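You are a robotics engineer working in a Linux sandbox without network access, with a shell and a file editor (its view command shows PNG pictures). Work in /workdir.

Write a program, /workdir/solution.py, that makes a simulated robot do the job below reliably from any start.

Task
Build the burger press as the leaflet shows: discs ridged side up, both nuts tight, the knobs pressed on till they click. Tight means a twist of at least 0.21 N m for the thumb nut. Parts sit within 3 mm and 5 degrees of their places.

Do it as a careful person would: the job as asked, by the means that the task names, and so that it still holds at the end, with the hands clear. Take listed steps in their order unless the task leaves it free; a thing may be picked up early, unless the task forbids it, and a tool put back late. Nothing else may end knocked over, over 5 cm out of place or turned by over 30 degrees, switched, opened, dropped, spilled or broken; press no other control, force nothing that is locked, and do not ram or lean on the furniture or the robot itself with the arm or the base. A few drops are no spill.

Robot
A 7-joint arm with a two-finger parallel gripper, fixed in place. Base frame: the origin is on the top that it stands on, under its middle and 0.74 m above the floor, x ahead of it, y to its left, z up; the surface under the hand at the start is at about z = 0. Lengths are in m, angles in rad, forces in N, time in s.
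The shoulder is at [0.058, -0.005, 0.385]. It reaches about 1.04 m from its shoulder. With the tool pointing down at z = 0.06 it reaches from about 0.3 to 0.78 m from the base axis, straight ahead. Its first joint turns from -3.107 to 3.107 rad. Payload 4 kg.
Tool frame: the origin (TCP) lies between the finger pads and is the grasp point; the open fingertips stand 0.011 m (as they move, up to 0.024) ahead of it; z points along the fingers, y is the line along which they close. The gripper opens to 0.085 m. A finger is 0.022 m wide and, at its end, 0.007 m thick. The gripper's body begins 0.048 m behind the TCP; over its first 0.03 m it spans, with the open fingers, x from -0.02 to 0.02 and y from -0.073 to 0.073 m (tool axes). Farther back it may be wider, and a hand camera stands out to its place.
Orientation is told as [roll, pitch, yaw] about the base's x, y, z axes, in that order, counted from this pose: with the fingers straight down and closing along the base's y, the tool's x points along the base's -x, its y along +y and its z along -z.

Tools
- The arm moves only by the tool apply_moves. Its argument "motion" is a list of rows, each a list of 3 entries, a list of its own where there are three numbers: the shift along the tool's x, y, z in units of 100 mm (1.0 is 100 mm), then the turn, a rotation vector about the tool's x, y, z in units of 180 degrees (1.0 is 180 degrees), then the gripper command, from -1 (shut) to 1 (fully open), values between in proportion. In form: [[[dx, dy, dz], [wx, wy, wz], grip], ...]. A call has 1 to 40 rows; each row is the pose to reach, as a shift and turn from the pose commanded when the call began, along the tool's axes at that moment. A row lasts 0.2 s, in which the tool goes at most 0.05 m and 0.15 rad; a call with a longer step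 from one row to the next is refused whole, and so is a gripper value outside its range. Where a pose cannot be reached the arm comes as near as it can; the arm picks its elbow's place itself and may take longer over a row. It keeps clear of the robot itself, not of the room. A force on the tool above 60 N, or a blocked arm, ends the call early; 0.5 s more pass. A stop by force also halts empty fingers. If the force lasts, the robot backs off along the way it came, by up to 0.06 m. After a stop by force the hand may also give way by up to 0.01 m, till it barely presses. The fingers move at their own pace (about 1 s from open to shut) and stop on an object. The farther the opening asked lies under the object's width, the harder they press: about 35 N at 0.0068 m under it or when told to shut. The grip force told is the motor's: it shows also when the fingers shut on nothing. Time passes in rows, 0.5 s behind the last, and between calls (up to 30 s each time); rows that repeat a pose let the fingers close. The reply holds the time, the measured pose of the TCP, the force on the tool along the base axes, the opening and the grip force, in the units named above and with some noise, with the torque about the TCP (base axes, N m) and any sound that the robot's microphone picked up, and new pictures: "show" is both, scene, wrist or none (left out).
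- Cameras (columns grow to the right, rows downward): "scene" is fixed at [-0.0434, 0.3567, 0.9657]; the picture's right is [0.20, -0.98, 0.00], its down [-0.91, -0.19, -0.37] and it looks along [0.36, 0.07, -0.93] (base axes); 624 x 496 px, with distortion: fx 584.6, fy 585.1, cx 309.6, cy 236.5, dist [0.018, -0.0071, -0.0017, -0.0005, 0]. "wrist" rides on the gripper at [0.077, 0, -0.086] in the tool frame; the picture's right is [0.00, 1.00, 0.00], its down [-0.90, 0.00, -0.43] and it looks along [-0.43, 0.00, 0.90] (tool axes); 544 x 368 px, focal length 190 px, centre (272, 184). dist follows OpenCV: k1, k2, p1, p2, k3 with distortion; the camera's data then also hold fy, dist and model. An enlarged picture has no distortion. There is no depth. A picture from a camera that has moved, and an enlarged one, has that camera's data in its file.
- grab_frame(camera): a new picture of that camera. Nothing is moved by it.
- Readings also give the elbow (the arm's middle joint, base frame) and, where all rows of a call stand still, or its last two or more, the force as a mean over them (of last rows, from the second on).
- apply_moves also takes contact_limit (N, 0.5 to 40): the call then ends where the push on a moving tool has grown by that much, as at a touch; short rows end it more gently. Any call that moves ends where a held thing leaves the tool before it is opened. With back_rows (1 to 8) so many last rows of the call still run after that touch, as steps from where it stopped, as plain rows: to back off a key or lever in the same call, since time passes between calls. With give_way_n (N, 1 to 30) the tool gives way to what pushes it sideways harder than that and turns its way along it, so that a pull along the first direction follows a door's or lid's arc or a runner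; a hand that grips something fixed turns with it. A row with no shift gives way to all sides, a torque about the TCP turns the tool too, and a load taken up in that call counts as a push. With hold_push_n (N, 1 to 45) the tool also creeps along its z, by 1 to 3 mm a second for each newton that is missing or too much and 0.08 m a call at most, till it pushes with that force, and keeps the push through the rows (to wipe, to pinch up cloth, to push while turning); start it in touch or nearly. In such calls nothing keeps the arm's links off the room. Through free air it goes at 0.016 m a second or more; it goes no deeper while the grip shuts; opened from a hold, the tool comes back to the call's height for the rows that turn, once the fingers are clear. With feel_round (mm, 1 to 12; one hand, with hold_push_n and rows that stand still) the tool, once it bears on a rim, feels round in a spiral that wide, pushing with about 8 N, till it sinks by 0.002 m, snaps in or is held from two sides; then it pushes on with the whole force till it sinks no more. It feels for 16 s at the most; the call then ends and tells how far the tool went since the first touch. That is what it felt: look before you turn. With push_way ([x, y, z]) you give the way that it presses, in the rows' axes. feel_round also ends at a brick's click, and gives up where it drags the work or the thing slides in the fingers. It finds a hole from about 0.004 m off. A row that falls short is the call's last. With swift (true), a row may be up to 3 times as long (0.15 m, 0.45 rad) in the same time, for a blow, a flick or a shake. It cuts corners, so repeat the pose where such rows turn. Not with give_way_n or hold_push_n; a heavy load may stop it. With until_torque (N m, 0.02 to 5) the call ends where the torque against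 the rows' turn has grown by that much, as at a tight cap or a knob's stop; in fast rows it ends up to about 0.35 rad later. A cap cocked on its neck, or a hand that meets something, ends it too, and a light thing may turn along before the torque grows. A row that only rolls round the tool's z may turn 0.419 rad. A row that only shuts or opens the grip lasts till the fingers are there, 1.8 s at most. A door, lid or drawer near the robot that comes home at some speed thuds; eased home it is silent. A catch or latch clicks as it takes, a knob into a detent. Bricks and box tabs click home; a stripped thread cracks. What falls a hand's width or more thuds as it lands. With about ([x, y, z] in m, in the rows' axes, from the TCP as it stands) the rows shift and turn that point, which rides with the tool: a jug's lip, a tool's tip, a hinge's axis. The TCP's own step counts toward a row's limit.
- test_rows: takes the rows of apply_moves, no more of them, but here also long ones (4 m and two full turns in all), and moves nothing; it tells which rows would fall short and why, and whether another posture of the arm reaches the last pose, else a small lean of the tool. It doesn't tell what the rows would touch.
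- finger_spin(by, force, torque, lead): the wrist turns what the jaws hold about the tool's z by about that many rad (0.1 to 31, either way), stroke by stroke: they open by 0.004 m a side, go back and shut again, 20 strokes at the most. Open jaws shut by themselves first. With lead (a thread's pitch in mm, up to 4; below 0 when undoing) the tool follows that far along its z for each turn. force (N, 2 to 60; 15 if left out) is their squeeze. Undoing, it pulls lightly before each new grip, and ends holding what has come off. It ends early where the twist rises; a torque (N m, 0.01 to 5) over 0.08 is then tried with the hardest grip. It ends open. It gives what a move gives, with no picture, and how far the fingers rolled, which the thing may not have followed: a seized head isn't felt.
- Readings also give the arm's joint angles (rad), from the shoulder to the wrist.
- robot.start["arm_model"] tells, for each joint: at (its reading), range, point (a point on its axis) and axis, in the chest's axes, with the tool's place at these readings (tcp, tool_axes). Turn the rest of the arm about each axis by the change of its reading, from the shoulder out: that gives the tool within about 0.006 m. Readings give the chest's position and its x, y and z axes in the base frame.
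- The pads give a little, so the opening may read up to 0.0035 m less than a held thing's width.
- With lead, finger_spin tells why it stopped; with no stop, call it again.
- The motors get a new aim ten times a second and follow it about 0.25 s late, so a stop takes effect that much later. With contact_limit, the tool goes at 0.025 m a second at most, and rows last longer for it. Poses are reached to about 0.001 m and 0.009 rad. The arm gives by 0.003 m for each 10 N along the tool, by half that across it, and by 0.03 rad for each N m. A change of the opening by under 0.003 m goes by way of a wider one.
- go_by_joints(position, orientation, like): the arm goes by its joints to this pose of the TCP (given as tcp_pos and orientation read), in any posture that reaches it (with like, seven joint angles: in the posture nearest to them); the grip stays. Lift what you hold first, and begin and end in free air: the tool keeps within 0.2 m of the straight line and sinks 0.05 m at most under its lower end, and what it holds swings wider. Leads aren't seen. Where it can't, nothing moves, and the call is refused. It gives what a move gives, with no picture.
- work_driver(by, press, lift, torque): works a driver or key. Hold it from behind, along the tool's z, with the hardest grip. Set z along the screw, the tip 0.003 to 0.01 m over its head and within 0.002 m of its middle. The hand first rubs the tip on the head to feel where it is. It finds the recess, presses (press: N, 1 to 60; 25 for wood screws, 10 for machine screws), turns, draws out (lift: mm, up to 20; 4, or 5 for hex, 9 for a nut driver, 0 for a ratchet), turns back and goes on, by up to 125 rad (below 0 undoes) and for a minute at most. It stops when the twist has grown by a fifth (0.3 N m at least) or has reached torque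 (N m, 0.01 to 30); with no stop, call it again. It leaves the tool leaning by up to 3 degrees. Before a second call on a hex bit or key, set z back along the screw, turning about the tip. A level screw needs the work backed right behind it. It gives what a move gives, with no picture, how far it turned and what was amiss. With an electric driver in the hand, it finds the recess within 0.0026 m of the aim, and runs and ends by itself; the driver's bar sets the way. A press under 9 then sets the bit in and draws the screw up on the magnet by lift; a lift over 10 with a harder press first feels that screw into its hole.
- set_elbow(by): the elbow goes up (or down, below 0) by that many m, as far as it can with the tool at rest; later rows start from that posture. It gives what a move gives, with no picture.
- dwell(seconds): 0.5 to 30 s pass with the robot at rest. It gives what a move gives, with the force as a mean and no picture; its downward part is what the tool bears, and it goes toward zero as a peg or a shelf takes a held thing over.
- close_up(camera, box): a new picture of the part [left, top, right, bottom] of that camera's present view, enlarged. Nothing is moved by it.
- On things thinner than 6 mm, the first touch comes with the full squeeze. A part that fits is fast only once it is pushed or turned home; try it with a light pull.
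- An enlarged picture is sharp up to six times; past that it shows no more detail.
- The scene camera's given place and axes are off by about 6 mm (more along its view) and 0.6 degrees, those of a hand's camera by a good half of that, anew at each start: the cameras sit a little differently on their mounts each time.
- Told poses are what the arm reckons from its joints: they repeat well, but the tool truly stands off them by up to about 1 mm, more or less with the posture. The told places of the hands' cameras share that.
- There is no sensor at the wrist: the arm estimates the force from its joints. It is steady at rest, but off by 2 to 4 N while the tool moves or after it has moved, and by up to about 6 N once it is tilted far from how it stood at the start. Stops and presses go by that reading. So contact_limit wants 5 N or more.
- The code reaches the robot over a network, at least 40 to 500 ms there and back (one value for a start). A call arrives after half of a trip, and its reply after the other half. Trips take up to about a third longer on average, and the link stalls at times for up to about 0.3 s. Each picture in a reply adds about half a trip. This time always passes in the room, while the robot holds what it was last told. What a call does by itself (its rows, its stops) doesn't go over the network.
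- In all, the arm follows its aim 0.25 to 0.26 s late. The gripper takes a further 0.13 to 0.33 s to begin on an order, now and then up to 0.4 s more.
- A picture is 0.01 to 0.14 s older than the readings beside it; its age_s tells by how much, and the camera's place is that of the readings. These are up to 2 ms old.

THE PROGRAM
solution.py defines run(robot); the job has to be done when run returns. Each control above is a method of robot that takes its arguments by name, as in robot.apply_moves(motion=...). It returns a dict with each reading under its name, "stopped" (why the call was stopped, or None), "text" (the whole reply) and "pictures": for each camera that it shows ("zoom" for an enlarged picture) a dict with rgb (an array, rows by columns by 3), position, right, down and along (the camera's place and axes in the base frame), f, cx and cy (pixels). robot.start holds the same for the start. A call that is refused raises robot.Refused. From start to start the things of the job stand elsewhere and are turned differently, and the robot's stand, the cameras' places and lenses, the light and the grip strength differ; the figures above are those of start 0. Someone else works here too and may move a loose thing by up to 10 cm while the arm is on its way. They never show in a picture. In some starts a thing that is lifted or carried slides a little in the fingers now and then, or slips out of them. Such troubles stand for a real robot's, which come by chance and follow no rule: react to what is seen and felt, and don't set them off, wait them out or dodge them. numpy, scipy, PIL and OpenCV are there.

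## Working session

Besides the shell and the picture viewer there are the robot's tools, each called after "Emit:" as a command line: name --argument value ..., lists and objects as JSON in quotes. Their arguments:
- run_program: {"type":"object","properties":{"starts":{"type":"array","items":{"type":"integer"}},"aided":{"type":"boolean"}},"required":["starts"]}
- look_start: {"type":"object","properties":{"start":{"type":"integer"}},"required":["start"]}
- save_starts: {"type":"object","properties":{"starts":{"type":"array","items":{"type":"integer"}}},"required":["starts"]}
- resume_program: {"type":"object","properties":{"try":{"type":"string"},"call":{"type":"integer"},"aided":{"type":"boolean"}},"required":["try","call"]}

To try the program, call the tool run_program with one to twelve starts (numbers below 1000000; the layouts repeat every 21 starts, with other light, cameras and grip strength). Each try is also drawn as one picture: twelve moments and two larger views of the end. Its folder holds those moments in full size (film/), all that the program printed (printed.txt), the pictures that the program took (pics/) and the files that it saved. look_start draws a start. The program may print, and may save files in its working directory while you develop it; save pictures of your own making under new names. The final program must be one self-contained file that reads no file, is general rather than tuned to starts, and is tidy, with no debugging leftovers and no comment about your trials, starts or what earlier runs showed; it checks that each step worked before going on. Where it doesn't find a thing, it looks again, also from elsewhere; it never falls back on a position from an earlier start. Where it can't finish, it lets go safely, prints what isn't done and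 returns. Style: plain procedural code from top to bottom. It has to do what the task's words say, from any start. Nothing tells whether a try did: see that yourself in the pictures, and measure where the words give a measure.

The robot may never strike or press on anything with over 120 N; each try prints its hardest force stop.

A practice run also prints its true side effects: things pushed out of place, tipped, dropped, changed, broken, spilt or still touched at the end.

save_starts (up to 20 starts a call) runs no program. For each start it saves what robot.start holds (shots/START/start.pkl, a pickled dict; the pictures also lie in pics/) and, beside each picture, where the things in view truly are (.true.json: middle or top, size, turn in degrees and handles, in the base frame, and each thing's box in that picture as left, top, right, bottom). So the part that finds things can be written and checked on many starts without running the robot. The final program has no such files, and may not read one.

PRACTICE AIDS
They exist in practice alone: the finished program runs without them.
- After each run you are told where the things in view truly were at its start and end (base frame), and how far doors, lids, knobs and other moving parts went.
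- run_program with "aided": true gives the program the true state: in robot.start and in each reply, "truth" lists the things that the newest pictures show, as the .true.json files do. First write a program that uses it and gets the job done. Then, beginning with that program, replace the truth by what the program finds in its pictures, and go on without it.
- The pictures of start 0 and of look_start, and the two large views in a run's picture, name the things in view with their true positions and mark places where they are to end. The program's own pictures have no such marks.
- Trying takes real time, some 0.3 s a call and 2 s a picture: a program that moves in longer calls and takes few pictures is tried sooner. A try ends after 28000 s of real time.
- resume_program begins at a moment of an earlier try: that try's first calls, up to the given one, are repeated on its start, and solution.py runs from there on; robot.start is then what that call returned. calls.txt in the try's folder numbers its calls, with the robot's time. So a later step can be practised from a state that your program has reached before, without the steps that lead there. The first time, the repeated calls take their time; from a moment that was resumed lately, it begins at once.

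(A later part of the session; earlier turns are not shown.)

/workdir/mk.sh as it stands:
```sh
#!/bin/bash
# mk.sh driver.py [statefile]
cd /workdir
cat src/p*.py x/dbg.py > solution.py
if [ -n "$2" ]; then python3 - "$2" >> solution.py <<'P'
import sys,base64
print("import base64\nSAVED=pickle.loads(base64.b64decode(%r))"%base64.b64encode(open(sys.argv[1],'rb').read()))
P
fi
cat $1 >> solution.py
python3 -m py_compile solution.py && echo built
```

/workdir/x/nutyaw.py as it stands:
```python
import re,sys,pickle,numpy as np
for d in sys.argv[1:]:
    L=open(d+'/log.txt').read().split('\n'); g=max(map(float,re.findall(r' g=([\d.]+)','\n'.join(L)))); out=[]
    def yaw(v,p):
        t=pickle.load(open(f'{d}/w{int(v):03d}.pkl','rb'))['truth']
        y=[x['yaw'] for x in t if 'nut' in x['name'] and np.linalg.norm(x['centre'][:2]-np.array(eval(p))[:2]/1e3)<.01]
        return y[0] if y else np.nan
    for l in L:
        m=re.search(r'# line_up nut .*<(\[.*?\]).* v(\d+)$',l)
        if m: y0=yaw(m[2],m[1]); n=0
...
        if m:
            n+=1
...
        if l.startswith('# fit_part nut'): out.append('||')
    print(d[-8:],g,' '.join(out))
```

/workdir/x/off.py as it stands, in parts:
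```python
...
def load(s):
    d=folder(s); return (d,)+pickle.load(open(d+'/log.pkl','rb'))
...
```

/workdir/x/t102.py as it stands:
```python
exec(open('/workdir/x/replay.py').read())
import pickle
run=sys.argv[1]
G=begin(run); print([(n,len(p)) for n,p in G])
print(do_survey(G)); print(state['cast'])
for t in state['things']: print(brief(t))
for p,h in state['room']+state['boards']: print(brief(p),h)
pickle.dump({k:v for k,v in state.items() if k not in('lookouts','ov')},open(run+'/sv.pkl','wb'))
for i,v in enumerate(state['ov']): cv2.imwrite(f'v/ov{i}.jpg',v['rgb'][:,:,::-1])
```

```bash
cd /workdir; python3 - <<'E'
import glob,re
for f in sorted(glob.glob('runs/028*/log.txt')):
    L=open(f).read().split('\n')
    for i,l in enumerate(L):
        if l.startswith('# draw_up'):
            j=i
            while 'dwell' not in L[j]: j-=1
            T=[float(re.findall(r'T=\[.*?,.*?,(.*?)\]',x)[0]) for x in L[j:i] if 'T=[' in x]
            g=re.findall(r'g=([\d.]+)',L[j+2])
            k=j
            while 'finger' not in L[k][:14]: k-=1
            print(f[9:16],g,'rest',T[0],[round(100*(t-T[0])) for t in T[1:]],l.split('->')[1][:7], L[k].split('q=')[1].split(']')[1][:130])
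E
```

```text
start72 ['35.8'] rest -0.06 [-22, 20, 14, -4, 13, 37, 25, 29, 25, 19, 22, 1, 12, 14, 34, 4]  0.3033  fingers rolled: 9.233 strokes: 5 stopped: the twist at the wrist rose to the torque asked for
start72 ['35.5'] rest -0.09 [11, 42, 45, 40, 8]  0.4233  fingers rolled: 7.924 strokes: 5 stopped: the twist at the wrist rose to the torque asked for
start73 ['31.5'] rest 0.04 [10, 12, 0, 9, 27, 34, 40, 35, 23]  0.3633  fingers rolled: 7.732 strokes: 5 stopped: the twist at the wrist rose to the torque asked for
start73 ['32.4'] rest 0.02 [6, 15, 15, 35, 36, 43, 4]  0.38    fingers rolled: 7.889 strokes: 4 stopped: the twist at the wrist rose to the torque asked for
start74 ['42.1'] rest -0.11 [9, 39, 19, 13, 16, 15, 16, 39, 60, -4]  0.3833  fingers rolled: 7.871 strokes: 4 stopped: the twist at the wrist rose to the torque asked for
start74 ['41.5'] rest -0.09 [-13, 8, 35, 49, 14, 28, 19, 18, 6, 7, 20, 38, 62, 12]  0.4  c  fingers rolled: 8.779 strokes: 5 stopped: the twist at the wrist rose to the torque asked for
start75 ['38.1'] rest -0.02 [4, 23, 37, 29, 37, 32, 9, 27, 45, 64, 10]  0.4533  fingers rolled: 8.971 strokes: 5 stopped: the twist at the wrist rose to the torque asked for
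start75 ['37.7'] rest -0.01 [-4, 21, 41, 63, 18]  0.4167  fingers rolled: 8.43 strokes: 5 stopped: the twist at the wrist rose to the torque asked for
start76 ['42.0'] rest 0.05 [2, 24, 12, 5, -10, 20, 48, 52, 2]  0.4  c  fingers rolled: 7.871 strokes: 4 stopped: the twist at the wrist rose to the torque asked for
start76 ['42.0'] rest -0.06 [-15, 35, 25, 25, 17, 4, 25, 38, 60, 10]  0.41    fingers rolled: 8.081 strokes: 4 stopped: the twist at the wrist rose to the torque asked for
start77 ['23.4'] rest 0.07 [-3, -16, -20, -13, 10, 13, 8, -4, 14, -6, -11, 3, 3, 24, 10, -12]  0.1233  fingers rolled: 7.871 strokes: 4 stopped: the twist at the wrist rose to the torque asked for
start77 ['23.6'] rest -0.04 [-17, 18, -4, 32, 35, 12, 14, 18, 10, 10, 0, -10, 11, 31, 14, -18]  0.2633  fingers rolled: 7.871 strokes: 4 stopped: the twist at the wrist rose to the torque asked for
start77 ['24.1'] rest -0.16 [17, 25, 3, 22, 24, 29, 20, 44, 27, 26, 7, 21, 19, -13, 25, 7]  0.3233  fingers rolled: 9.896 strokes: 8 stopped: the twist at the wrist rose to the torque asked for
start78 ['25.6'] rest 0.17 [4, 16, 26, 13, 9, 13, -5, 3, -12, -20, 6, 18, 13, 9, 12, -7]  0.1833  fingers rolled: 13.142 strokes: 7
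start78 ['26.0'] rest 0.18 [1, 25, 28, 22, 4, 6, 3, -6, -8, -24, -1, 15, 9, 2, 8, -7]  0.25    fingers rolled: 13.142 strokes: 7
start78 ['26.0'] rest 0.02 [-8, 13, 7, -3, 17, 25, 16, 24, 13, 10, 12, 1, 18, 39, 44, 11]  0.3367  fingers rolled: 7.732 strokes: 5 stopped: the twist at the wrist rose to the torque asked for
start79 ['42.5'] rest -0.08 [-5, 55, 62, 13]  0.39    fingers rolled: 7.871 strokes: 4 stopped: the twist at the wrist rose to the torque asked for
start79 ['42.1'] rest 0.17 [23, 36, 23, 28, 2, -6, -2, 36, 46, 32, -17]  0.38    fingers rolled: 8.57 strokes: 5 stopped: the twist at the wrist rose to the torque asked for
start80 ['38.8'] rest -0.16 [-10, 67, 50, 20]  0.39    fingers rolled: 10.542 strokes: 6 stopped: the twist at the wrist rose to the torque asked for
start80 ['39.3'] rest -0.03 [27, 36, 41, 52, 13]  0.43    fingers rolled: 7.889 strokes: 4 stopped: the twist at the wrist rose to the torque asked for
start81 ['42.9'] rest -0.01 [30, 35, 23, 23, 13, 5, -9, 23, 51, 45, -5]  0.3967  fingers rolled: 7.906 strokes: 5 stopped: the twist at the wrist rose to the torque asked for
start81 ['43.0'] rest -0.04 [1, 41, 44, 26, 0]  0.37    fingers rolled: 7.906 strokes: 4 stopped: the twist at the wrist rose to the torque asked for
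start82 ['21.6'] rest 0.01 [13, 25, 9, 25, 15, 12, -3, 36, 41, 31, -3]  0.36    fingers rolled: 8.011 strokes: 5 stopped: the twist at the wrist rose to the torque asked for
start82 ['21.7'] rest 0.14 [2, -5, 22, 26, 24, 22, 10, 8, 1, -7, 1, 39, 19, 21, 22, -8]  0.2633  fingers rolled: 11.17 strokes: 8 stopped: it turns too hard, or the strokes slip, at about 0.29 N m
```

```bash
cd /workdir && pkill -f x/t_; python3 x/lint.py; cat src/p*.py > solution.py; python3 -m py_compile solution.py; md5sum solution.py
```

```text
unused ['run']
run undefined {'refusal'}
long []
e63a3de9db6aa0e11f4a975bcad98440  solution.py
```

Emit:
run_program --starts '[102,104,111,112,113,114,115,116,117,118,119]'

```text
start 102: the program ran to its end; ended at 1401 s after 638 calls; force stops 0; side effects: none; picture: runs/034_start102/film.png
truly, at the start (base frame, m): press base middle [0.316, 0.076, 0.051], turned -53.0 degrees; ridged disc middle [0.586, 0.286, 0.014], turned -135.0 degrees; mould ring middle [0.672, 0.261, 0.026], turned 145.0 degrees; press punch middle [0.725, 0.15, 0.058], turned -82.0 degrees; spacer sleeve middle [0.088, -0.232, 0.032], turned -139.0 degrees; ridged disc middle [0.615, 0.105, 0.014], turned -22.0 degrees; mould ring middle [0.347, 0.3, 0.018], turned -57.0 degrees; press punch middle [0.541, 0.029, 0.05], turned -85.0 degrees; spacer sleeve middle [0.408, -0.069, 0.024], turned 135.0 degrees; press bridge middle [0.28, -0.317, 0.021], turned 24.0 degrees; thumb nut middle [0.181, -0.099, 0.017], turned -85.0 degrees; thumb nut middle [0.394, -0.135, 0.009], turned 35.0 degrees; punch knob middle [0.139, -0.277, 0.023], turned 77.0 degrees; press parts board middle [0.224, -0.196, 0.009], turned -135.0 degrees; press leaflet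 middle [0.627, -0.16, 0.133], turned -135.0 degrees
truly, at the end (base frame, m): press base middle [0.316, 0.077, 0.051], turned -53.0 degrees; mould ring middle [0.34, 0.043, 0.038], turned 64.0 degrees; press punch middle [0.34, 0.044, 0.082], turned -153.0 degrees; spacer sleeve middle [0.256, 0.157, 0.044], turned 76.0 degrees; mould ring middle [0.292, 0.11, 0.038], turned -150.0 degrees; press punch middle [0.291, 0.11, 0.082], turned -144.0 degrees; spacer sleeve middle [0.375, -0.004, 0.044], turned 100.0 degrees; press bridge middle [0.315, 0.077, 0.074], turned -53.0 degrees; thumb nut middle [0.256, 0.157, 0.089], turned 114.0 degrees; punch knob middle [0.291, 0.11, 0.135], turned 137.0 degrees; thumb nut middle [0.375, -0.004, 0.089], turned -120.0 degrees; punch knob middle [0.34, 0.044, 0.135], turned 92.0 degrees; press parts board middle [0.224, -0.196, 0.009], turned -135.0 degrees; mould board middle [0.617, 0.189, 0.004], turned -135.0 degrees
A ring slipped out of the fingers.
A nut slipped out of the fingers.
A nut slipped out of the fingers.
A nut is tight at 0.22 N m.
A nut is tight at 0.27 N m.
The burger press is built.

start 104: the program ran to its end; ended at 1099 s after 618 calls; force stops 0; side effects: none; picture: runs/034_start104/film.png
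truly, at the start (base frame, m): press base middle [0.378, -0.031, 0.051], turned -45.0 degrees; ridged disc middle [0.412, 0.094, 0.006], turned 110.0 degrees; mould ring middle [0.19, 0.228, 0.026], turned -57.0 degrees; press punch middle [0.25, 0.341, 0.058], turned -154.0 degrees; spacer sleeve middle [0.446, -0.357, 0.024], turned -167.0 degrees; ridged disc middle [0.245, 0.077, 0.014], turned -34.0 degrees; mould ring middle [0.335, 0.202, 0.026], turned 161.0 degrees; press punch middle [0.218, -0.031, 0.05], turned -128.0 degrees; spacer sleeve middle [0.504, -0.001, 0.024], turned -168.0 degrees; press bridge middle [0.772, -0.256, 0.017], turned -32.0 degrees; thumb nut middle [0.682, -0.362, 0.009], turned 39.0 degrees; punch knob middle [0.561, -0.234, 0.023], turned -26.0 degrees; thumb nut middle [0.609, -0.144, 0.017], turned 100.0 degrees; punch knob middle [0.715, -0.319, 0.015], turned -148.0 degrees; pump stand middle [0.387, 0.422, 0.05], turned -45.0 degrees; press leaflet middle [0.636, 0.148, 0.133], turned -44.0 degrees
truly, at the end (base frame, m): press base middle [0.378, -0.031, 0.051], turned -45.0 degrees; mould ring middle [0.408, -0.059, 0.038], turned -161.0 degrees; press punch middle [0.408, -0.059, 0.082], turned 107.0 degrees; mould ring middle [0.349, -0.001, 0.038], turned 80.0 degrees; press punch middle [0.349, -0.002, 0.082], turned -146.0 degrees; spacer sleeve middle [0.449, -0.101, 0.044], turned 151.0 degrees; press bridge middle [0.378, -0.03, 0.074], turned -45.0 degrees; thumb nut middle [0.307, 0.04, 0.089], turned -120.0 degrees; punch knob middle [0.408, -0.059, 0.135], turned -45.0 degrees; thumb nut middle [0.449, -0.101, 0.089], turned 53.0 degrees; punch knob middle [0.349, -0.002, 0.135], turned -11.0 degrees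; mould board middle [0.235, 0.192, 0.004], turned -45.0 degrees; press leaflet middle [0.636, 0.148, 0.133], turned -44.0 degrees; press parts board middle [0.62, -0.2, 0.009], turned -45.0 degrees
A bridge slipped out of the fingers.
A nut is tight at 0.40 N m.
A nut is tight at 0.28 N m.
A knob slipped out of the fingers.
The burger press is built.

start 111: the program ran to its end; ended at 1209 s after 655 calls; force stops 0; side effects: none; picture: runs/034_start111/film.png
truly, at the start (base frame, m): press base middle [0.326, 0.129, 0.051], turned 90.0 degrees; ridged disc middle [0.212, 0.142, 0.006], turned -68.0 degrees; mould ring middle [-0.014, 0.295, 0.026], turned 141.0 degrees; press punch middle [0.005, 0.404, 0.058], turned -167.0 degrees; spacer sleeve middle [0.543, 0.255, 0.032], turned -177.0 degrees; ridged disc middle [0.438, 0.064, 0.006], turned 178.0 degrees; mould ring middle [0.096, 0.295, 0.026], turned 145.0 degrees; press punch middle [0.22, 0.377, 0.05], turned 139.0 degrees; spacer sleeve middle [0.494, 0.048, 0.024], turned 176.0 degrees; press bridge middle [0.543, 0.401, 0.022], turned -178.0 degrees; thumb nut middle [0.715, 0.039, 0.009], turned 98.0 degrees; punch knob middle [0.626, 0.302, 0.023], turned 39.0 degrees; thumb nut middle [0.731, 0.404, 0.017], turned 139.0 degrees; punch knob middle [0.82, 0.238, 0.015], turned -116.0 degrees; press leaflet middle [0.35, 0.554, 0.133], turned 2.0 degrees; press parts board middle [0.63, 0.297, 0.009], turned 0.0 degrees
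truly, at the end (base frame, m): press base middle [0.326, 0.129, 0.051], turned 90.0 degrees; mould ring middle [0.325, 0.087, 0.038], turned 155.0 degrees; press punch middle [0.326, 0.17, 0.082], turned 178.0 degrees; mould ring middle [0.325, 0.17, 0.038], turned 155.0 degrees; press punch middle [0.325, 0.087, 0.082], turned 162.0 degrees; press bridge middle [0.326, 0.129, 0.074], turned -90.0 degrees; thumb nut middle [0.325, 0.029, 0.089], turned 167.0 degrees; punch knob middle [0.326, 0.17, 0.135], turned 101.0 degrees; thumb nut middle [0.326, 0.229, 0.089], turned 155.0 degrees; punch knob middle [0.325, 0.087, 0.135], turned -173.0 degrees; mould board middle [0.075, 0.296, 0.004], turned 0.0 degrees; press leaflet middle [0.35, 0.554, 0.133], turned 2.0 degrees; press parts board middle [0.63, 0.297, 0.009], turned 0.0 degrees
A nut is tight at 0.22 N m.
A nut is tight at 0.28 N m.
A knob slipped out of the fingers.
The burger press is built.

start 112: the program ran to its end; ended at 1118 s after 562 calls; force stops 0; side effects: none; picture: runs/034_start112/film.png
truly, at the start (base frame, m): press base middle [0.4, -0.039, 0.051], turned -48.0 degrees; ridged disc middle [0.401, 0.153, 0.006], turned 135.0 degrees; mould ring middle [0.193, -0.007, 0.018], turned 27.0 degrees; press punch middle [0.221, 0.285, 0.058], turned 149.0 degrees; spacer sleeve middle [0.699, -0.221, 0.032], turned 174.0 degrees; ridged disc middle [0.284, -0.111, 0.006], turned -120.0 degrees; mould ring middle [0.452, 0.064, 0.018], turned 54.0 degrees; press punch middle [0.331, 0.223, 0.058], turned -45.0 degrees; spacer sleeve middle [0.505, -0.011, 0.024], turned -102.0 degrees; press bridge middle [0.765, -0.183, 0.022], turned 133.0 degrees; thumb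 nut middle [0.509, -0.156, 0.017], turned -171.0 degrees; punch knob middle [0.635, -0.201, 0.023], turned 30.0 degrees; thumb nut middle [0.767, -0.349, 0.009], turned -163.0 degrees; punch knob middle [0.496, -0.43, 0.015], turned 154.0 degrees; press leaflet middle [0.593, 0.194, 0.133], turned -46.0 degrees; press parts board middle [0.62, -0.2, 0.009], turned -45.0 degrees
truly, at the end (base frame, m): press base middle [0.4, -0.039, 0.051], turned -48.0 degrees; mould ring middle [0.372, -0.008, 0.038], turned 14.0 degrees; press punch middle [0.427, -0.07, 0.082], turned 34.0 degrees; spacer sleeve middle [0.333, 0.035, 0.044], turned 153.0 degrees; mould ring middle [0.427, -0.07, 0.038], turned -3.0 degrees; press punch middle [0.372, -0.009, 0.082], turned -136.0 degrees; spacer sleeve middle [0.467, -0.113, 0.044], turned -147.0 degrees; press bridge middle [0.4, -0.038, 0.074], turned 132.0 degrees; thumb nut middle [0.467, -0.113, 0.089], turned 149.0 degrees; punch knob middle [0.372, -0.009, 0.135], turned -3.0 degrees; thumb nut middle [0.333, 0.035, 0.089], turned 100.0 degrees; punch knob middle [0.427, -0.07, 0.135], turned 145.0 degrees; press leaflet middle [0.593, 0.194, 0.133], turned -46.0 degrees; mould board middle [0.235, 0.192, 0.004], turned -45.0 degrees; press parts board middle [0.62, -0.2, 0.009], turned -45.0 degrees
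A nut is tight at 0.35 N m.
A nut slipped out of the fingers.
A nut is tight at 0.35 N m.
The burger press is built.

start 113: the program ran to its end; ended at 1056 s after 614 calls; force stops 0; side effects: none; picture: runs/034_start113/film.png
truly, at the start (base frame, m): press base middle [0.539, 0.182, 0.051], turned -135.0 degrees; ridged disc middle [0.727, 0.427, 0.014], turned -135.0 degrees; mould ring middle [0.908, 0.334, 0.024], turned 36.0 degrees; press punch middle [0.648, 0.324, 0.058], turned -22.0 degrees; spacer sleeve middle [0.395, -0.103, 0.032], turned 66.0 degrees; ridged disc middle [0.507, 0.299, 0.006], turned 159.0 degrees; mould ring middle [0.403, 0.242, 0.018], turned 124.0 degrees; press punch middle [0.742, 0.218, 0.058], turned 51.0 degrees; spacer sleeve middle [0.351, 0.061, 0.032], turned 162.0 degrees; press bridge middle [0.268, -0.171, 0.011], turned -47.0 degrees; thumb nut middle [0.464, 0.025, 0.017], turned -50.0 degrees; punch knob middle [0.272, 0.029, 0.023], turned 158.0 degrees; thumb nut middle [0.444, -0.161, 0.017], turned 29.0 degrees; punch knob middle [0.323, -0.024, 0.023], turned 121.0 degrees
truly, at the end (base frame, m): press base middle [0.539, 0.182, 0.051], turned -135.0 degrees; mould ring middle [0.568, 0.213, 0.038], turned 59.0 degrees; press punch middle [0.568, 0.212, 0.082], turned -1.0 degrees; spacer sleeve middle [0.609, 0.253, 0.044], turned 67.0 degrees; mould ring middle [0.511, 0.153, 0.038], turned 141.0 degrees; press punch middle [0.511, 0.154, 0.082], turned 76.0 degrees; spacer sleeve middle [0.468, 0.112, 0.044], turned -157.0 degrees; press bridge middle [0.539, 0.183, 0.074], turned 45.0 degrees; thumb nut middle [0.61, 0.253, 0.089], turned -58.0 degrees; punch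 knob middle [0.511, 0.154, 0.135], turned 157.0 degrees; thumb nut middle [0.468, 0.112, 0.089], turned 71.0 degrees; punch knob middle [0.568, 0.212, 0.135], turned 172.0 degrees; press leaflet middle [0.768, -0.019, 0.133], turned -135.0 degrees; mould board middle [0.758, 0.331, 0.004], turned -135.0 degrees; press parts board middle [0.367, -0.057, 0.009], turned -128.0 degrees
A ring slipped out of the fingers.
A sleeve slipped out of the fingers.
A nut is tight at 0.32 N m.
A nut is tight at 0.35 N m.
The burger press is built.

start 114: the program ran to its end; ended at 1074 s after 557 calls; force stops 0; side effects: none; picture: runs/034_start114/film.png
truly, at the start (base frame, m): press base middle [0.379, -0.035, 0.051], turned -49.0 degrees; ridged disc middle [0.411, 0.147, 0.006], turned -134.0 degrees; mould ring middle [0.19, 0.217, 0.026], turned 127.0 degrees; press punch middle [0.215, 0.349, 0.054], turned -40.0 degrees; spacer sleeve middle [0.483, -0.169, 0.032], turned -168.0 degrees; ridged disc middle [0.255, -0.156, 0.006], turned -18.0 degrees; mould ring middle [0.266, 0.165, 0.026], turned -45.0 degrees; press punch middle [0.293, 0.287, 0.058], turned -93.0 degrees; spacer sleeve middle [0.592, -0.136, 0.032], turned -44.0 degrees; press bridge middle [0.609, -0.088, 0.022], turned -44.0 degrees; thumb nut middle [0.771, -0.038, 0.009], turned -127.0 degrees; punch knob middle [0.548, -0.352, 0.017], turned -39.0 degrees; thumb nut middle [0.514, -0.437, 0.009], turned 75.0 degrees; punch knob middle [0.585, -0.24, 0.023], turned 54.0 degrees; pump stand middle [0.387, 0.422, 0.05], turned -45.0 degrees; press leaflet middle [0.585, 0.203, 0.133], turned -45.0 degrees
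truly, at the end (base frame, m): press base middle [0.379, -0.035, 0.051], turned -49.0 degrees; mould ring middle [0.352, -0.003, 0.038], turned 121.0 degrees; press punch middle [0.352, -0.004, 0.082], turned 136.0 degrees; spacer sleeve middle [0.444, -0.111, 0.044], turned 170.0 degrees; mould ring middle [0.406, -0.067, 0.038], turned -130.0 degrees; press punch middle [0.405, -0.067, 0.082], turned 175.0 degrees; spacer sleeve middle [0.314, 0.041, 0.044], turned -128.0 degrees; press bridge middle [0.378, -0.035, 0.074], turned -49.0 degrees; thumb nut middle [0.313, 0.04, 0.089], turned 165.0 degrees; punch knob middle [0.352, -0.004, 0.135], turned -115.0 degrees; thumb nut middle [0.444, -0.111, 0.089], turned 92.0 degrees; punch knob middle [0.405, -0.067, 0.135], turned 26.0 degrees; press leaflet middle [0.585, 0.203, 0.133], turned -45.0 degrees; mould board middle [0.234, 0.197, 0.004], turned -45.0 degrees; press parts board middle [0.62, -0.2, 0.009], turned -45.0 degrees
A nut is tight at 0.38 N m.
A nut is tight at 0.36 N m.
The burger press is built.

start 115: the program ran to its end; ended at 1215 s after 551 calls; force stops 0; side effects: none; picture: runs/034_start115/film.png
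truly, at the start (base frame, m): press base middle [0.304, 0.162, 0.051], turned 138.0 degrees; ridged disc middle [0.556, 0.138, 0.006], turned -37.0 degrees; mould ring middle [0.653, 0.166, 0.026], turned 11.0 degrees; press punch middle [0.805, 0.253, 0.058], turned 79.0 degrees; spacer sleeve middle [0.418, 0.231, 0.024], turned -92.0 degrees; ridged disc middle [0.74, 0.325, 0.014], turned -180.0 degrees; mould ring middle [0.511, 0.224, 0.018], turned -147.0 degrees; press punch middle [0.544, -0.005, 0.05], turned -169.0 degrees; spacer sleeve middle [0.216, 0.024, 0.01], turned -155.0 degrees; press bridge middle [0.157, -0.251, 0.017], turned 8.0 degrees; thumb nut middle [0.446, 0.18, 0.009], turned -102.0 degrees; punch knob middle [0.294, -0.15, 0.023], turned 29.0 degrees; thumb nut middle [0.474, 0.023, 0.009], turned -124.0 degrees; punch knob middle [0.457, -0.24, 0.015], turned -169.0 degrees; press leaflet middle [0.698, -0.09, 0.133], turned -135.0 degrees; mould board middle [0.689, 0.259, 0.004], turned -137.0 degrees
truly, at the end (base frame, m): press base middle [0.304, 0.162, 0.051], turned 138.0 degrees; mould ring middle [0.274, 0.189, 0.038], turned -49.0 degrees; press punch middle [0.275, 0.189, 0.082], turned 32.0 degrees; mould ring middle [0.335, 0.133, 0.038], turned 147.0 degrees; press punch middle [0.335, 0.133, 0.082], turned 146.0 degrees; press bridge middle [0.304, 0.161, 0.074], turned -42.0 degrees; thumb nut middle [0.23, 0.229, 0.089], turned -19.0 degrees; punch knob middle [0.275, 0.189, 0.135], turned 21.0 degrees; thumb nut middle [0.378, 0.094, 0.089], turned 160.0 degrees; punch knob middle [0.335, 0.133, 0.135], turned -108.0 degrees
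A nut is tight at 0.36 N m.
A nut is tight at 0.30 N m.
The burger press is built.

start 116: the program ran to its end; ended at 946 s after 504 calls; force stops 0; side effects: none; picture: runs/034_start116/film.png
truly, at the start (base frame, m): press base middle [0.381, 0.035, 0.051], turned -136.0 degrees; ridged disc middle [0.586, 0.286, 0.014], turned -135.0 degrees; mould ring middle [0.649, 0.222, 0.026], turned -135.0 degrees; press punch middle [0.751, 0.188, 0.058], turned 138.0 degrees; spacer sleeve middle [0.159, -0.314, 0.032], turned 43.0 degrees; ridged disc middle [0.416, 0.236, 0.006], turned -120.0 degrees; mould ring middle [0.527, 0.169, 0.026], turned -154.0 degrees; press punch middle [0.594, 0.1, 0.058], turned -169.0 degrees; spacer sleeve middle [0.299, -0.1, 0.032], turned 70.0 degrees; press bridge middle [0.474, -0.03, 0.006], turned -124.0 degrees; thumb nut middle [0.129, -0.279, 0.017], turned 151.0 degrees; punch knob middle [0.156, -0.1, 0.023], turned -84.0 degrees; thumb nut middle [0.236, -0.258, 0.017], turned 169.0 degrees; punch knob middle [0.377, -0.307, 0.015], turned -70.0 degrees; press leaflet middle [0.627, -0.173, 0.133], turned -134.0 degrees; press parts board middle [0.223, -0.195, 0.009], turned -135.0 degrees
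truly, at the end (base frame, m): press base middle [0.381, 0.035, 0.051], turned -135.0 degrees; mould ring middle [0.411, 0.064, 0.038], turned -114.0 degrees; press punch middle [0.352, 0.006, 0.082], turned 165.0 degrees; spacer sleeve middle [0.452, 0.105, 0.044], turned 158.0 degrees; mould ring middle [0.352, 0.006, 0.038], turned -130.0 degrees; press punch middle [0.412, 0.063, 0.082], turned -133.0 degrees; spacer sleeve middle [0.31, -0.035, 0.044], turned 21.0 degrees; press bridge middle [0.382, 0.034, 0.074], turned -135.0 degrees; thumb nut middle [0.453, 0.105, 0.089], turned -117.0 degrees; punch knob middle [0.412, 0.063, 0.135], turned 50.0 degrees; thumb nut middle [0.31, -0.035, 0.089], turned -100.0 degrees; punch knob middle [0.352, 0.006, 0.135], turned 10.0 degrees; press leaflet middle [0.627, -0.173, 0.133], turned -134.0 degrees; mould board middle [0.617, 0.189, 0.004], turned -135.0 degrees; press parts board middle [0.223, -0.195, 0.009], turned -135.0 degrees
A nut is tight at 0.37 N m.
A nut is tight at 0.46 N m.
The burger press is built.

start 117: the program ran to its end; ended at 1150 s after 613 calls; force stops 0; side effects: none; picture: runs/034_start117/film.png
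truly, at the start (base frame, m): press base middle [0.365, -0.096, 0.051], turned 170.0 degrees; press punch middle [0.299, 0.277, 0.058], turned 34.0 degrees; spacer sleeve middle [0.578, -0.437, 0.024], turned 170.0 degrees; ridged disc middle [0.553, -0.028, 0.006], turned 146.0 degrees; mould ring middle [0.406, 0.1, 0.018], turned 161.0 degrees; press punch middle [0.29, 0.141, 0.058], turned -157.0 degrees; spacer sleeve middle [0.451, -0.235, 0.024], turned 159.0 degrees; press bridge middle [0.719, -0.172, 0.024], turned -45.0 degrees; thumb nut middle [0.506, -0.247, 0.017], turned -29.0 degrees; punch knob middle [0.783, -0.033, 0.015], turned 135.0 degrees; thumb nut middle [0.608, -0.15, 0.017], turned 5.0 degrees; punch knob middle [0.714, -0.459, 0.015], turned 34.0 degrees; press leaflet middle [0.62, 0.167, 0.133], turned -45.0 degrees; press parts board middle [0.655, -0.235, 0.009], turned -45.0 degrees; mould board middle [0.269, 0.157, 0.004], turned -43.0 degrees
truly, at the end (base frame, m): press base middle [0.365, -0.096, 0.051], turned 170.0 degrees; mould ring middle [0.405, -0.103, 0.038], turned -37.0 degrees; press punch middle [0.325, -0.089, 0.082], turned -28.0 degrees; spacer sleeve middle [0.267, -0.078, 0.044], turned -119.0 degrees; mould ring middle [0.325, -0.089, 0.038], turned 128.0 degrees; press punch middle [0.405, -0.104, 0.082], turned 168.0 degrees; press bridge middle [0.364, -0.096, 0.074], turned -11.0 degrees; thumb nut middle [0.463, -0.114, 0.089], turned -42.0 degrees; punch knob middle [0.325, -0.089, 0.135], turned 173.0 degrees; thumb nut middle [0.266, -0.078, 0.089], turned -20.0 degrees; punch knob middle [0.405, -0.104, 0.135], turned -115.0 degrees; mould board middle [0.269, 0.157, 0.004], turned -43.0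 degrees; press leaflet middle [0.62, 0.167, 0.133], turned -45.0 degrees
A punch slipped out of the fingers.
A nut is tight at 0.46 N m.
A nut is tight at 0.39 N m.
The burger press is built.

start 118: the program ran to its end; ended at 941 s after 537 calls; force stops 0; side effects: none; picture: runs/034_start118/film.png
truly, at the start (base frame, m): press base middle [0.391, 0.027, 0.051], turned -132.0 degrees; ridged disc middle [0.53, -0.036, 0.006], turned -14.0 degrees; mould ring middle [0.657, 0.21, 0.026], turned -141.0 degrees; press punch middle [0.73, 0.155, 0.058], turned 112.0 degrees; spacer sleeve middle [0.284, 0.073, 0.024], turned -157.0 degrees; ridged disc middle [0.52, 0.221, 0.014], turned -135.0 degrees; mould ring middle [0.584, 0.157, 0.026], turned -135.0 degrees; press punch middle [0.646, 0.083, 0.058], turned -1.0 degrees; spacer sleeve middle [0.408, -0.136, 0.024], turned 82.0 degrees; press bridge middle [0.225, -0.328, 0.022], turned 27.0 degrees; thumb nut middle [0.148, -0.072, 0.012], turned 89.0 degrees; punch knob middle [0.219, -0.033, 0.023], turned -115.0 degrees; thumb nut middle [0.077, -0.297, 0.009], turned 172.0 degrees; punch knob middle [0.165, -0.173, 0.023], turned -160.0 degrees; press leaflet middle [0.627, -0.16, 0.133], turned -135.0 degrees; mould board middle [0.617, 0.189, 0.004], turned -135.0 degrees
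truly, at the end (base frame, m): press base middle [0.391, 0.027, 0.051], turned -132.0 degrees; mould ring middle [0.363, -0.004, 0.038], turned -117.0 degrees; press punch middle [0.419, 0.058, 0.082], turned 141.0 degrees; spacer sleeve middle [0.323, -0.047, 0.044], turned -147.0 degrees; mould ring middle [0.419, 0.058, 0.038], turned -100.0 degrees; press punch middle [0.364, -0.003, 0.082], turned 33.0 degrees; spacer sleeve middle [0.458, 0.102, 0.044], turned 148.0 degrees; press bridge middle [0.391, 0.028, 0.074], turned -132.0 degrees; thumb nut middle [0.458, 0.102, 0.089], turned -168.0 degrees; punch knob middle [0.364, -0.003, 0.135], turned -117.0 degrees; thumb nut middle [0.324, -0.047, 0.089], turned -82.0 degrees; punch knob middle [0.419, 0.058, 0.135], turned -18.0 degrees; press leaflet middle [0.627, -0.16, 0.133], turned -135.0 degrees; mould board middle [0.617, 0.189, 0.004], turned -135.0 degrees; press parts board middle [0.224, -0.196, 0.009], turned -135.0 degrees
A nut is tight at 0.34 N m.
A nut is tight at 0.42 N m.
The burger press is built.

start 119: the program ran to its end; ended at 1151 s after 546 calls; force stops 0; side effects: none; picture: runs/034_start119/film.png
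truly, at the start (base frame, m): press base middle [0.365, 0.27, 0.051], turned -90.0 degrees; ridged disc middle [0.017, 0.426, 0.011], turned -90.0 degrees; mould ring middle [0.24, 0.183, 0.023], turned 33.0 degrees; press punch middle [0.103, 0.403, 0.058], turned 75.0 degrees; spacer sleeve middle [0.425, 0.092, 0.024], turned -104.0 degrees; ridged disc middle [0.269, 0.422, 0.006], turned 83.0 degrees; mould ring middle [0.221, 0.294, 0.026], turned -103.0 degrees; press punch middle [0.176, 0.392, 0.058], turned 0.0 degrees; spacer sleeve middle [0.773, 0.315, 0.032], turned -136.0 degrees; press bridge middle [0.628, 0.389, 0.023], turned 177.0 degrees; thumb nut middle [0.849, 0.204, 0.009], turned -102.0 degrees; punch knob middle [0.707, 0.282, 0.023], turned 20.0 degrees; thumb nut middle [0.542, 0.172, 0.013], turned 162.0 degrees; punch knob middle [0.659, 0.076, 0.015], turned -79.0 degrees; mould board middle [0.13, 0.302, 0.004], turned 0.0 degrees; pump stand middle [0.075, 0.572, 0.05], turned 0.0 degrees
truly, at the end (base frame, m): press base middle [0.365, 0.27, 0.051], turned -90.0 degrees; mould ring middle [0.365, 0.311, 0.038], turned 107.0 degrees; press punch middle [0.365, 0.229, 0.082], turned 75.0 degrees; spacer sleeve middle [0.365, 0.17, 0.044], turned -25.0 degrees; mould ring middle [0.365, 0.228, 0.038], turned -79.0 degrees; press punch middle [0.366, 0.311, 0.082], turned 11.0 degrees; spacer sleeve middle [0.365, 0.37, 0.044], turned -60.0 degrees; press bridge middle [0.365, 0.27, 0.074], turned -90.0 degrees; thumb nut middle [0.366, 0.37, 0.089], turned -59.0 degrees; punch knob middle [0.366, 0.311, 0.135], turned 80.0 degrees; thumb nut middle [0.365, 0.17, 0.089], turned -127.0 degrees; punch knob middle [0.365, 0.229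, 0.135], turned 0.0 degrees; press leaflet middle [0.383, 0.566, 0.133], turned 1.0 degrees; mould board middle [0.13, 0.302, 0.004], turned 0.0 degrees; press parts board middle [0.68, 0.297, 0.009], turned 0.0 degrees
A nut is tight at 0.38 N m.
A nut is tight at 0.28 N m.
The burger press is built.
```

```bash
cd /workdir; cp solution.py good034.py; sed -n 183,216p runs/033_start104/calls.txt | tr '\n' ';'; python3 x/nutyaw.py runs/028* | cut -c1-150 | head -30; python3 - <<'E'
import pickle,numpy as np
s=pickle.load(open('runs/033_start104/sv2.pkl','rb')); print(s.keys())
E
./mk.sh x/none.py runs/033_start104/sv2.pkl
```

```text
183 227.3 s test_rows;184 229.9 s apply_moves;185 231.6 s dwell;186 233.6 s apply_moves;187 233.8 s test_rows;188 235.4 s apply_moves;189 235.5 s close_up;190 236.6 s close_up;191 238.1 s test_rows;192 240.0 s apply_moves;193 240.1 s close_up;194 241.1 s close_up;195 244.0 s close_up;196 244.9 s test_rows;197 248.4 s apply_moves;198 248.5 s close_up;199 249.5 s close_up;200 253.1 s test_rows;201 255.3 s apply_moves;202 255.5 s close_up;203 256.4 s close_up;204 259.0 s close_up;205 259.8 s test_rows;206 263.1 s apply_moves;207 263.2 s close_up;208 264.5 s close_up;209 265.2 s test_rows;210 266.9 s apply_moves;211 267.1 s close_up;212 268.3 s close_up;213 270.0 s close_up;214 270.8 s test_rows;215 273.7 s apply_moves;216 273.9 s close_up;dict_keys(['ahead', 'things', 'mistaken', 'doubts', 'held', 'grip', 'heard', 'tool', 'opening', 'area', 'boards', 'room', 'camera_fix', 'cast', 'front', 'bare', 'base', 'lean'])
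builtTraceback (most recent call last):
  File "/workdir/x/nutyaw.py", line 13, in <module>
    n+=1
    ^
NameError: name 'n' is not defined. Did you mean: 'np'?
```

Emit:
resume_program --try "033_start104" --call 213 --aided true

```text
start 104: the program ran to its end; ended at 1571 s after 693 calls; force stops 0; side effects: none; picture: runs/035_start104/film.png
truly, at the start (base frame, m): press base middle [0.378, -0.031, 0.051], turned -45.0 degrees; ridged disc middle [0.412, 0.094, 0.006], turned 110.0 degrees; mould ring middle [0.19, 0.228, 0.026], turned -57.0 degrees; press punch middle [0.25, 0.341, 0.058], turned -154.0 degrees; spacer sleeve middle [0.446, -0.357, 0.024], turned -167.0 degrees; ridged disc middle [0.245, 0.077, 0.014], turned -34.0 degrees; mould ring middle [0.335, 0.202, 0.026], turned 161.0 degrees; press punch middle [0.218, -0.031, 0.05], turned -128.0 degrees; spacer sleeve middle [0.504, -0.001, 0.024], turned -168.0 degrees; press bridge middle [0.772, -0.256, 0.017], turned -32.0 degrees; thumb nut middle [0.682, -0.362, 0.009], turned 39.0 degrees; punch knob middle [0.561, -0.234, 0.023], turned -26.0 degrees; thumb nut middle [0.609, -0.144, 0.017], turned 100.0 degrees; punch knob middle [0.715, -0.319, 0.015], turned -148.0 degrees; pump stand middle [0.387, 0.422, 0.05], turned -45.0 degrees; press leaflet middle [0.636, 0.148, 0.133], turned -44.0 degrees
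truly, at the end (base frame, m): press base middle [0.378, -0.031, 0.051], turned -45.0 degrees; mould ring middle [0.408, -0.06, 0.038], turned -161.0 degrees; press punch middle [0.408, -0.06, 0.082], turned 99.0 degrees; mould ring middle [0.349, -0.001, 0.038], turned 99.0 degrees; press punch middle [0.349, -0.001, 0.082], turned -135.0 degrees; spacer sleeve middle [0.449, -0.102, 0.044], turned 151.0 degrees; press bridge middle [0.379, -0.03, 0.074], turned -45.0 degrees; thumb nut middle [0.307, 0.04, 0.089], turned -121.0 degrees; punch knob middle [0.408, -0.06, 0.135], turned -48.0 degrees; thumb nut middle [0.449, -0.101, 0.089], turned 52.0 degrees; punch knob middle [0.349, -0.001, 0.135], turned 169.0 degrees; mould board middle [0.235, 0.192, 0.004], turned -45.0 degrees; press leaflet middle [0.636, 0.148, 0.133], turned -44.0 degrees; press parts board middle [0.62, -0.2, 0.009], turned -45.0 degrees
A sleeve slipped out of the fingers.
A sleeve slipped out of the fingers.
A nut is tight at 0.28 N m.
A nut is tight at 0.40 N m.
The burger press is built.
```

```bash
cd /workdir && cp good034.py solution.py; cat x/nutyaw.py; grep -E "^# (search|inspect|pick_up|put_down|fetch|make_room)" runs/035_start104/log.txt | head -14 | cut -c1-130; grep -c "stopped" runs/035_start104/log.txt; grep "stopped" runs/035_start104/log.txt | sed 's/.*stopped/stopped/' | cut -c1-60 | sort | uniq -c
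```

```text
import re,sys,pickle,numpy as np
for d in sys.argv[1:]:
    L=open(d+'/log.txt').read().split('\n'); g=max(map(float,re.findall(r' g=([\d.]+)','\n'.join(L)))); out=[]
    def yaw(v,p):
        t=pickle.load(open(f'{d}/w{int(v):03d}.pkl','rb'))['truth']
        y=[x['yaw'] for x in t if 'nut' in x['name'] and np.linalg.norm(x['centre'][:2]-np.array(eval(p))[:2]/1e3)<.01]
        return y[0] if y else np.nan
    for l in L:
        m=re.search(r'# line_up nut .*<(\[.*?\]).* v(\d+)$',l)
        if m: y0=yaw(m[2],m[1]); n=0
        m=re.search(r'fit (?:spin_down|nudged) nut \(v(\d+)\) <(\[.*?\])',l)
        if m:
            n+=1
            if n>2 and "80.0]" in l or "spin_down" in l and n>2: out.append(f'{(y0-yaw(m[1],m[2])+180)%360-180:.0f}')
        if l.startswith('# fit_part nut'): out.append('||')
    print(d[-8:],g,' '.join(out))
# put_down -> True  cpu 0.0 v-1
# search ring -> True  cpu 6.3 v0
# put_down -> True  cpu 0.0 v0
# inspect ring<[384.9,272.8,28.7] z[0.674,0.739,0.001]> s0.51 -> True  cpu 2.4 v2
# pick_up ring<[384.9,272.8,28.7] z[0.674,0.739,0.001]> s0.51 -> True  cpu 2.5 v3
# put_down -> True  cpu 0.3 v5
# put_down -> True  cpu 0.0 v5
# inspect ring<[321.1,-204.5,30.1] z[0.513,0.858,0.001]> -> True  cpu 2.2 v7
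# pick_up ring<[321.1,-204.5,30.1] z[0.513,0.858,0.001]> -> True  cpu 1.3 v8
# put_down -> True  cpu 0.2 v10
# put_down -> True  cpu 0.0 v10
# inspect ring<[298.7,-214.4,28.9] z[0.494,0.869,0.002]> -> True  cpu 1.2 v12
# pick_up ring<[298.7,-214.4,28.9] z[0.494,0.869,0.002]> -> True  cpu 1.0 v13
# put_down -> True  cpu 0.2 v15
7
      1 stopped in row 15: the held thing left the tool; the command
      1 stopped in row 1: the held thing left the tool; the commande
      2 stopped in row 4: the force on the tool changed by as much a
      1 stopped in row 7: the force on the tool changed by as much a
      2 stopped: the twist at the wrist rose to the torque asked for
```

```bash
cd /workdir && sed -i 's/; out=\[\]$/; out=[]; n=-99; y0=0/' x/nutyaw.py; python3 x/nutyaw.py runs/028* runs/025* runs/035* 2>&1 | cut -c1-120; ./mk.sh x/none.py
```

```text
_start72 36.4 24 25 || 22 23 ||
_start73 32.8 22 22 || 22 23 ||
_start74 42.4 25 26 || 26 27 ||
_start75 38.5 14 23 || 24 25 ||
_start76 42.8 24 25 || 18 23 ||
_start77 24.6 22 24 || 22 22 ||
_start78 26.6 21 24 || 20 21 ||
_start79 43.6 || 26 27 || 26 28 ||
_start80 39.6 24 24 || 23 24 ||
_start81 43.6 24 26 || 24 25 ||
_start82 22.7 20 21 || 22 23 ||
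_start22 24.3 
_start24 20.6 || 20 21 || 20 nan ||
_start25 30.9 || 22 24 || 23 23 ||
_start26 29.8 
_start28 39.4 
_start30 41.4 
_start31 39.7 
_start33 37.0 
_start37 23.4 
_start40 33.4 || nan nan ||
start104 28.7 22 23 || 22 23 ||
built
```

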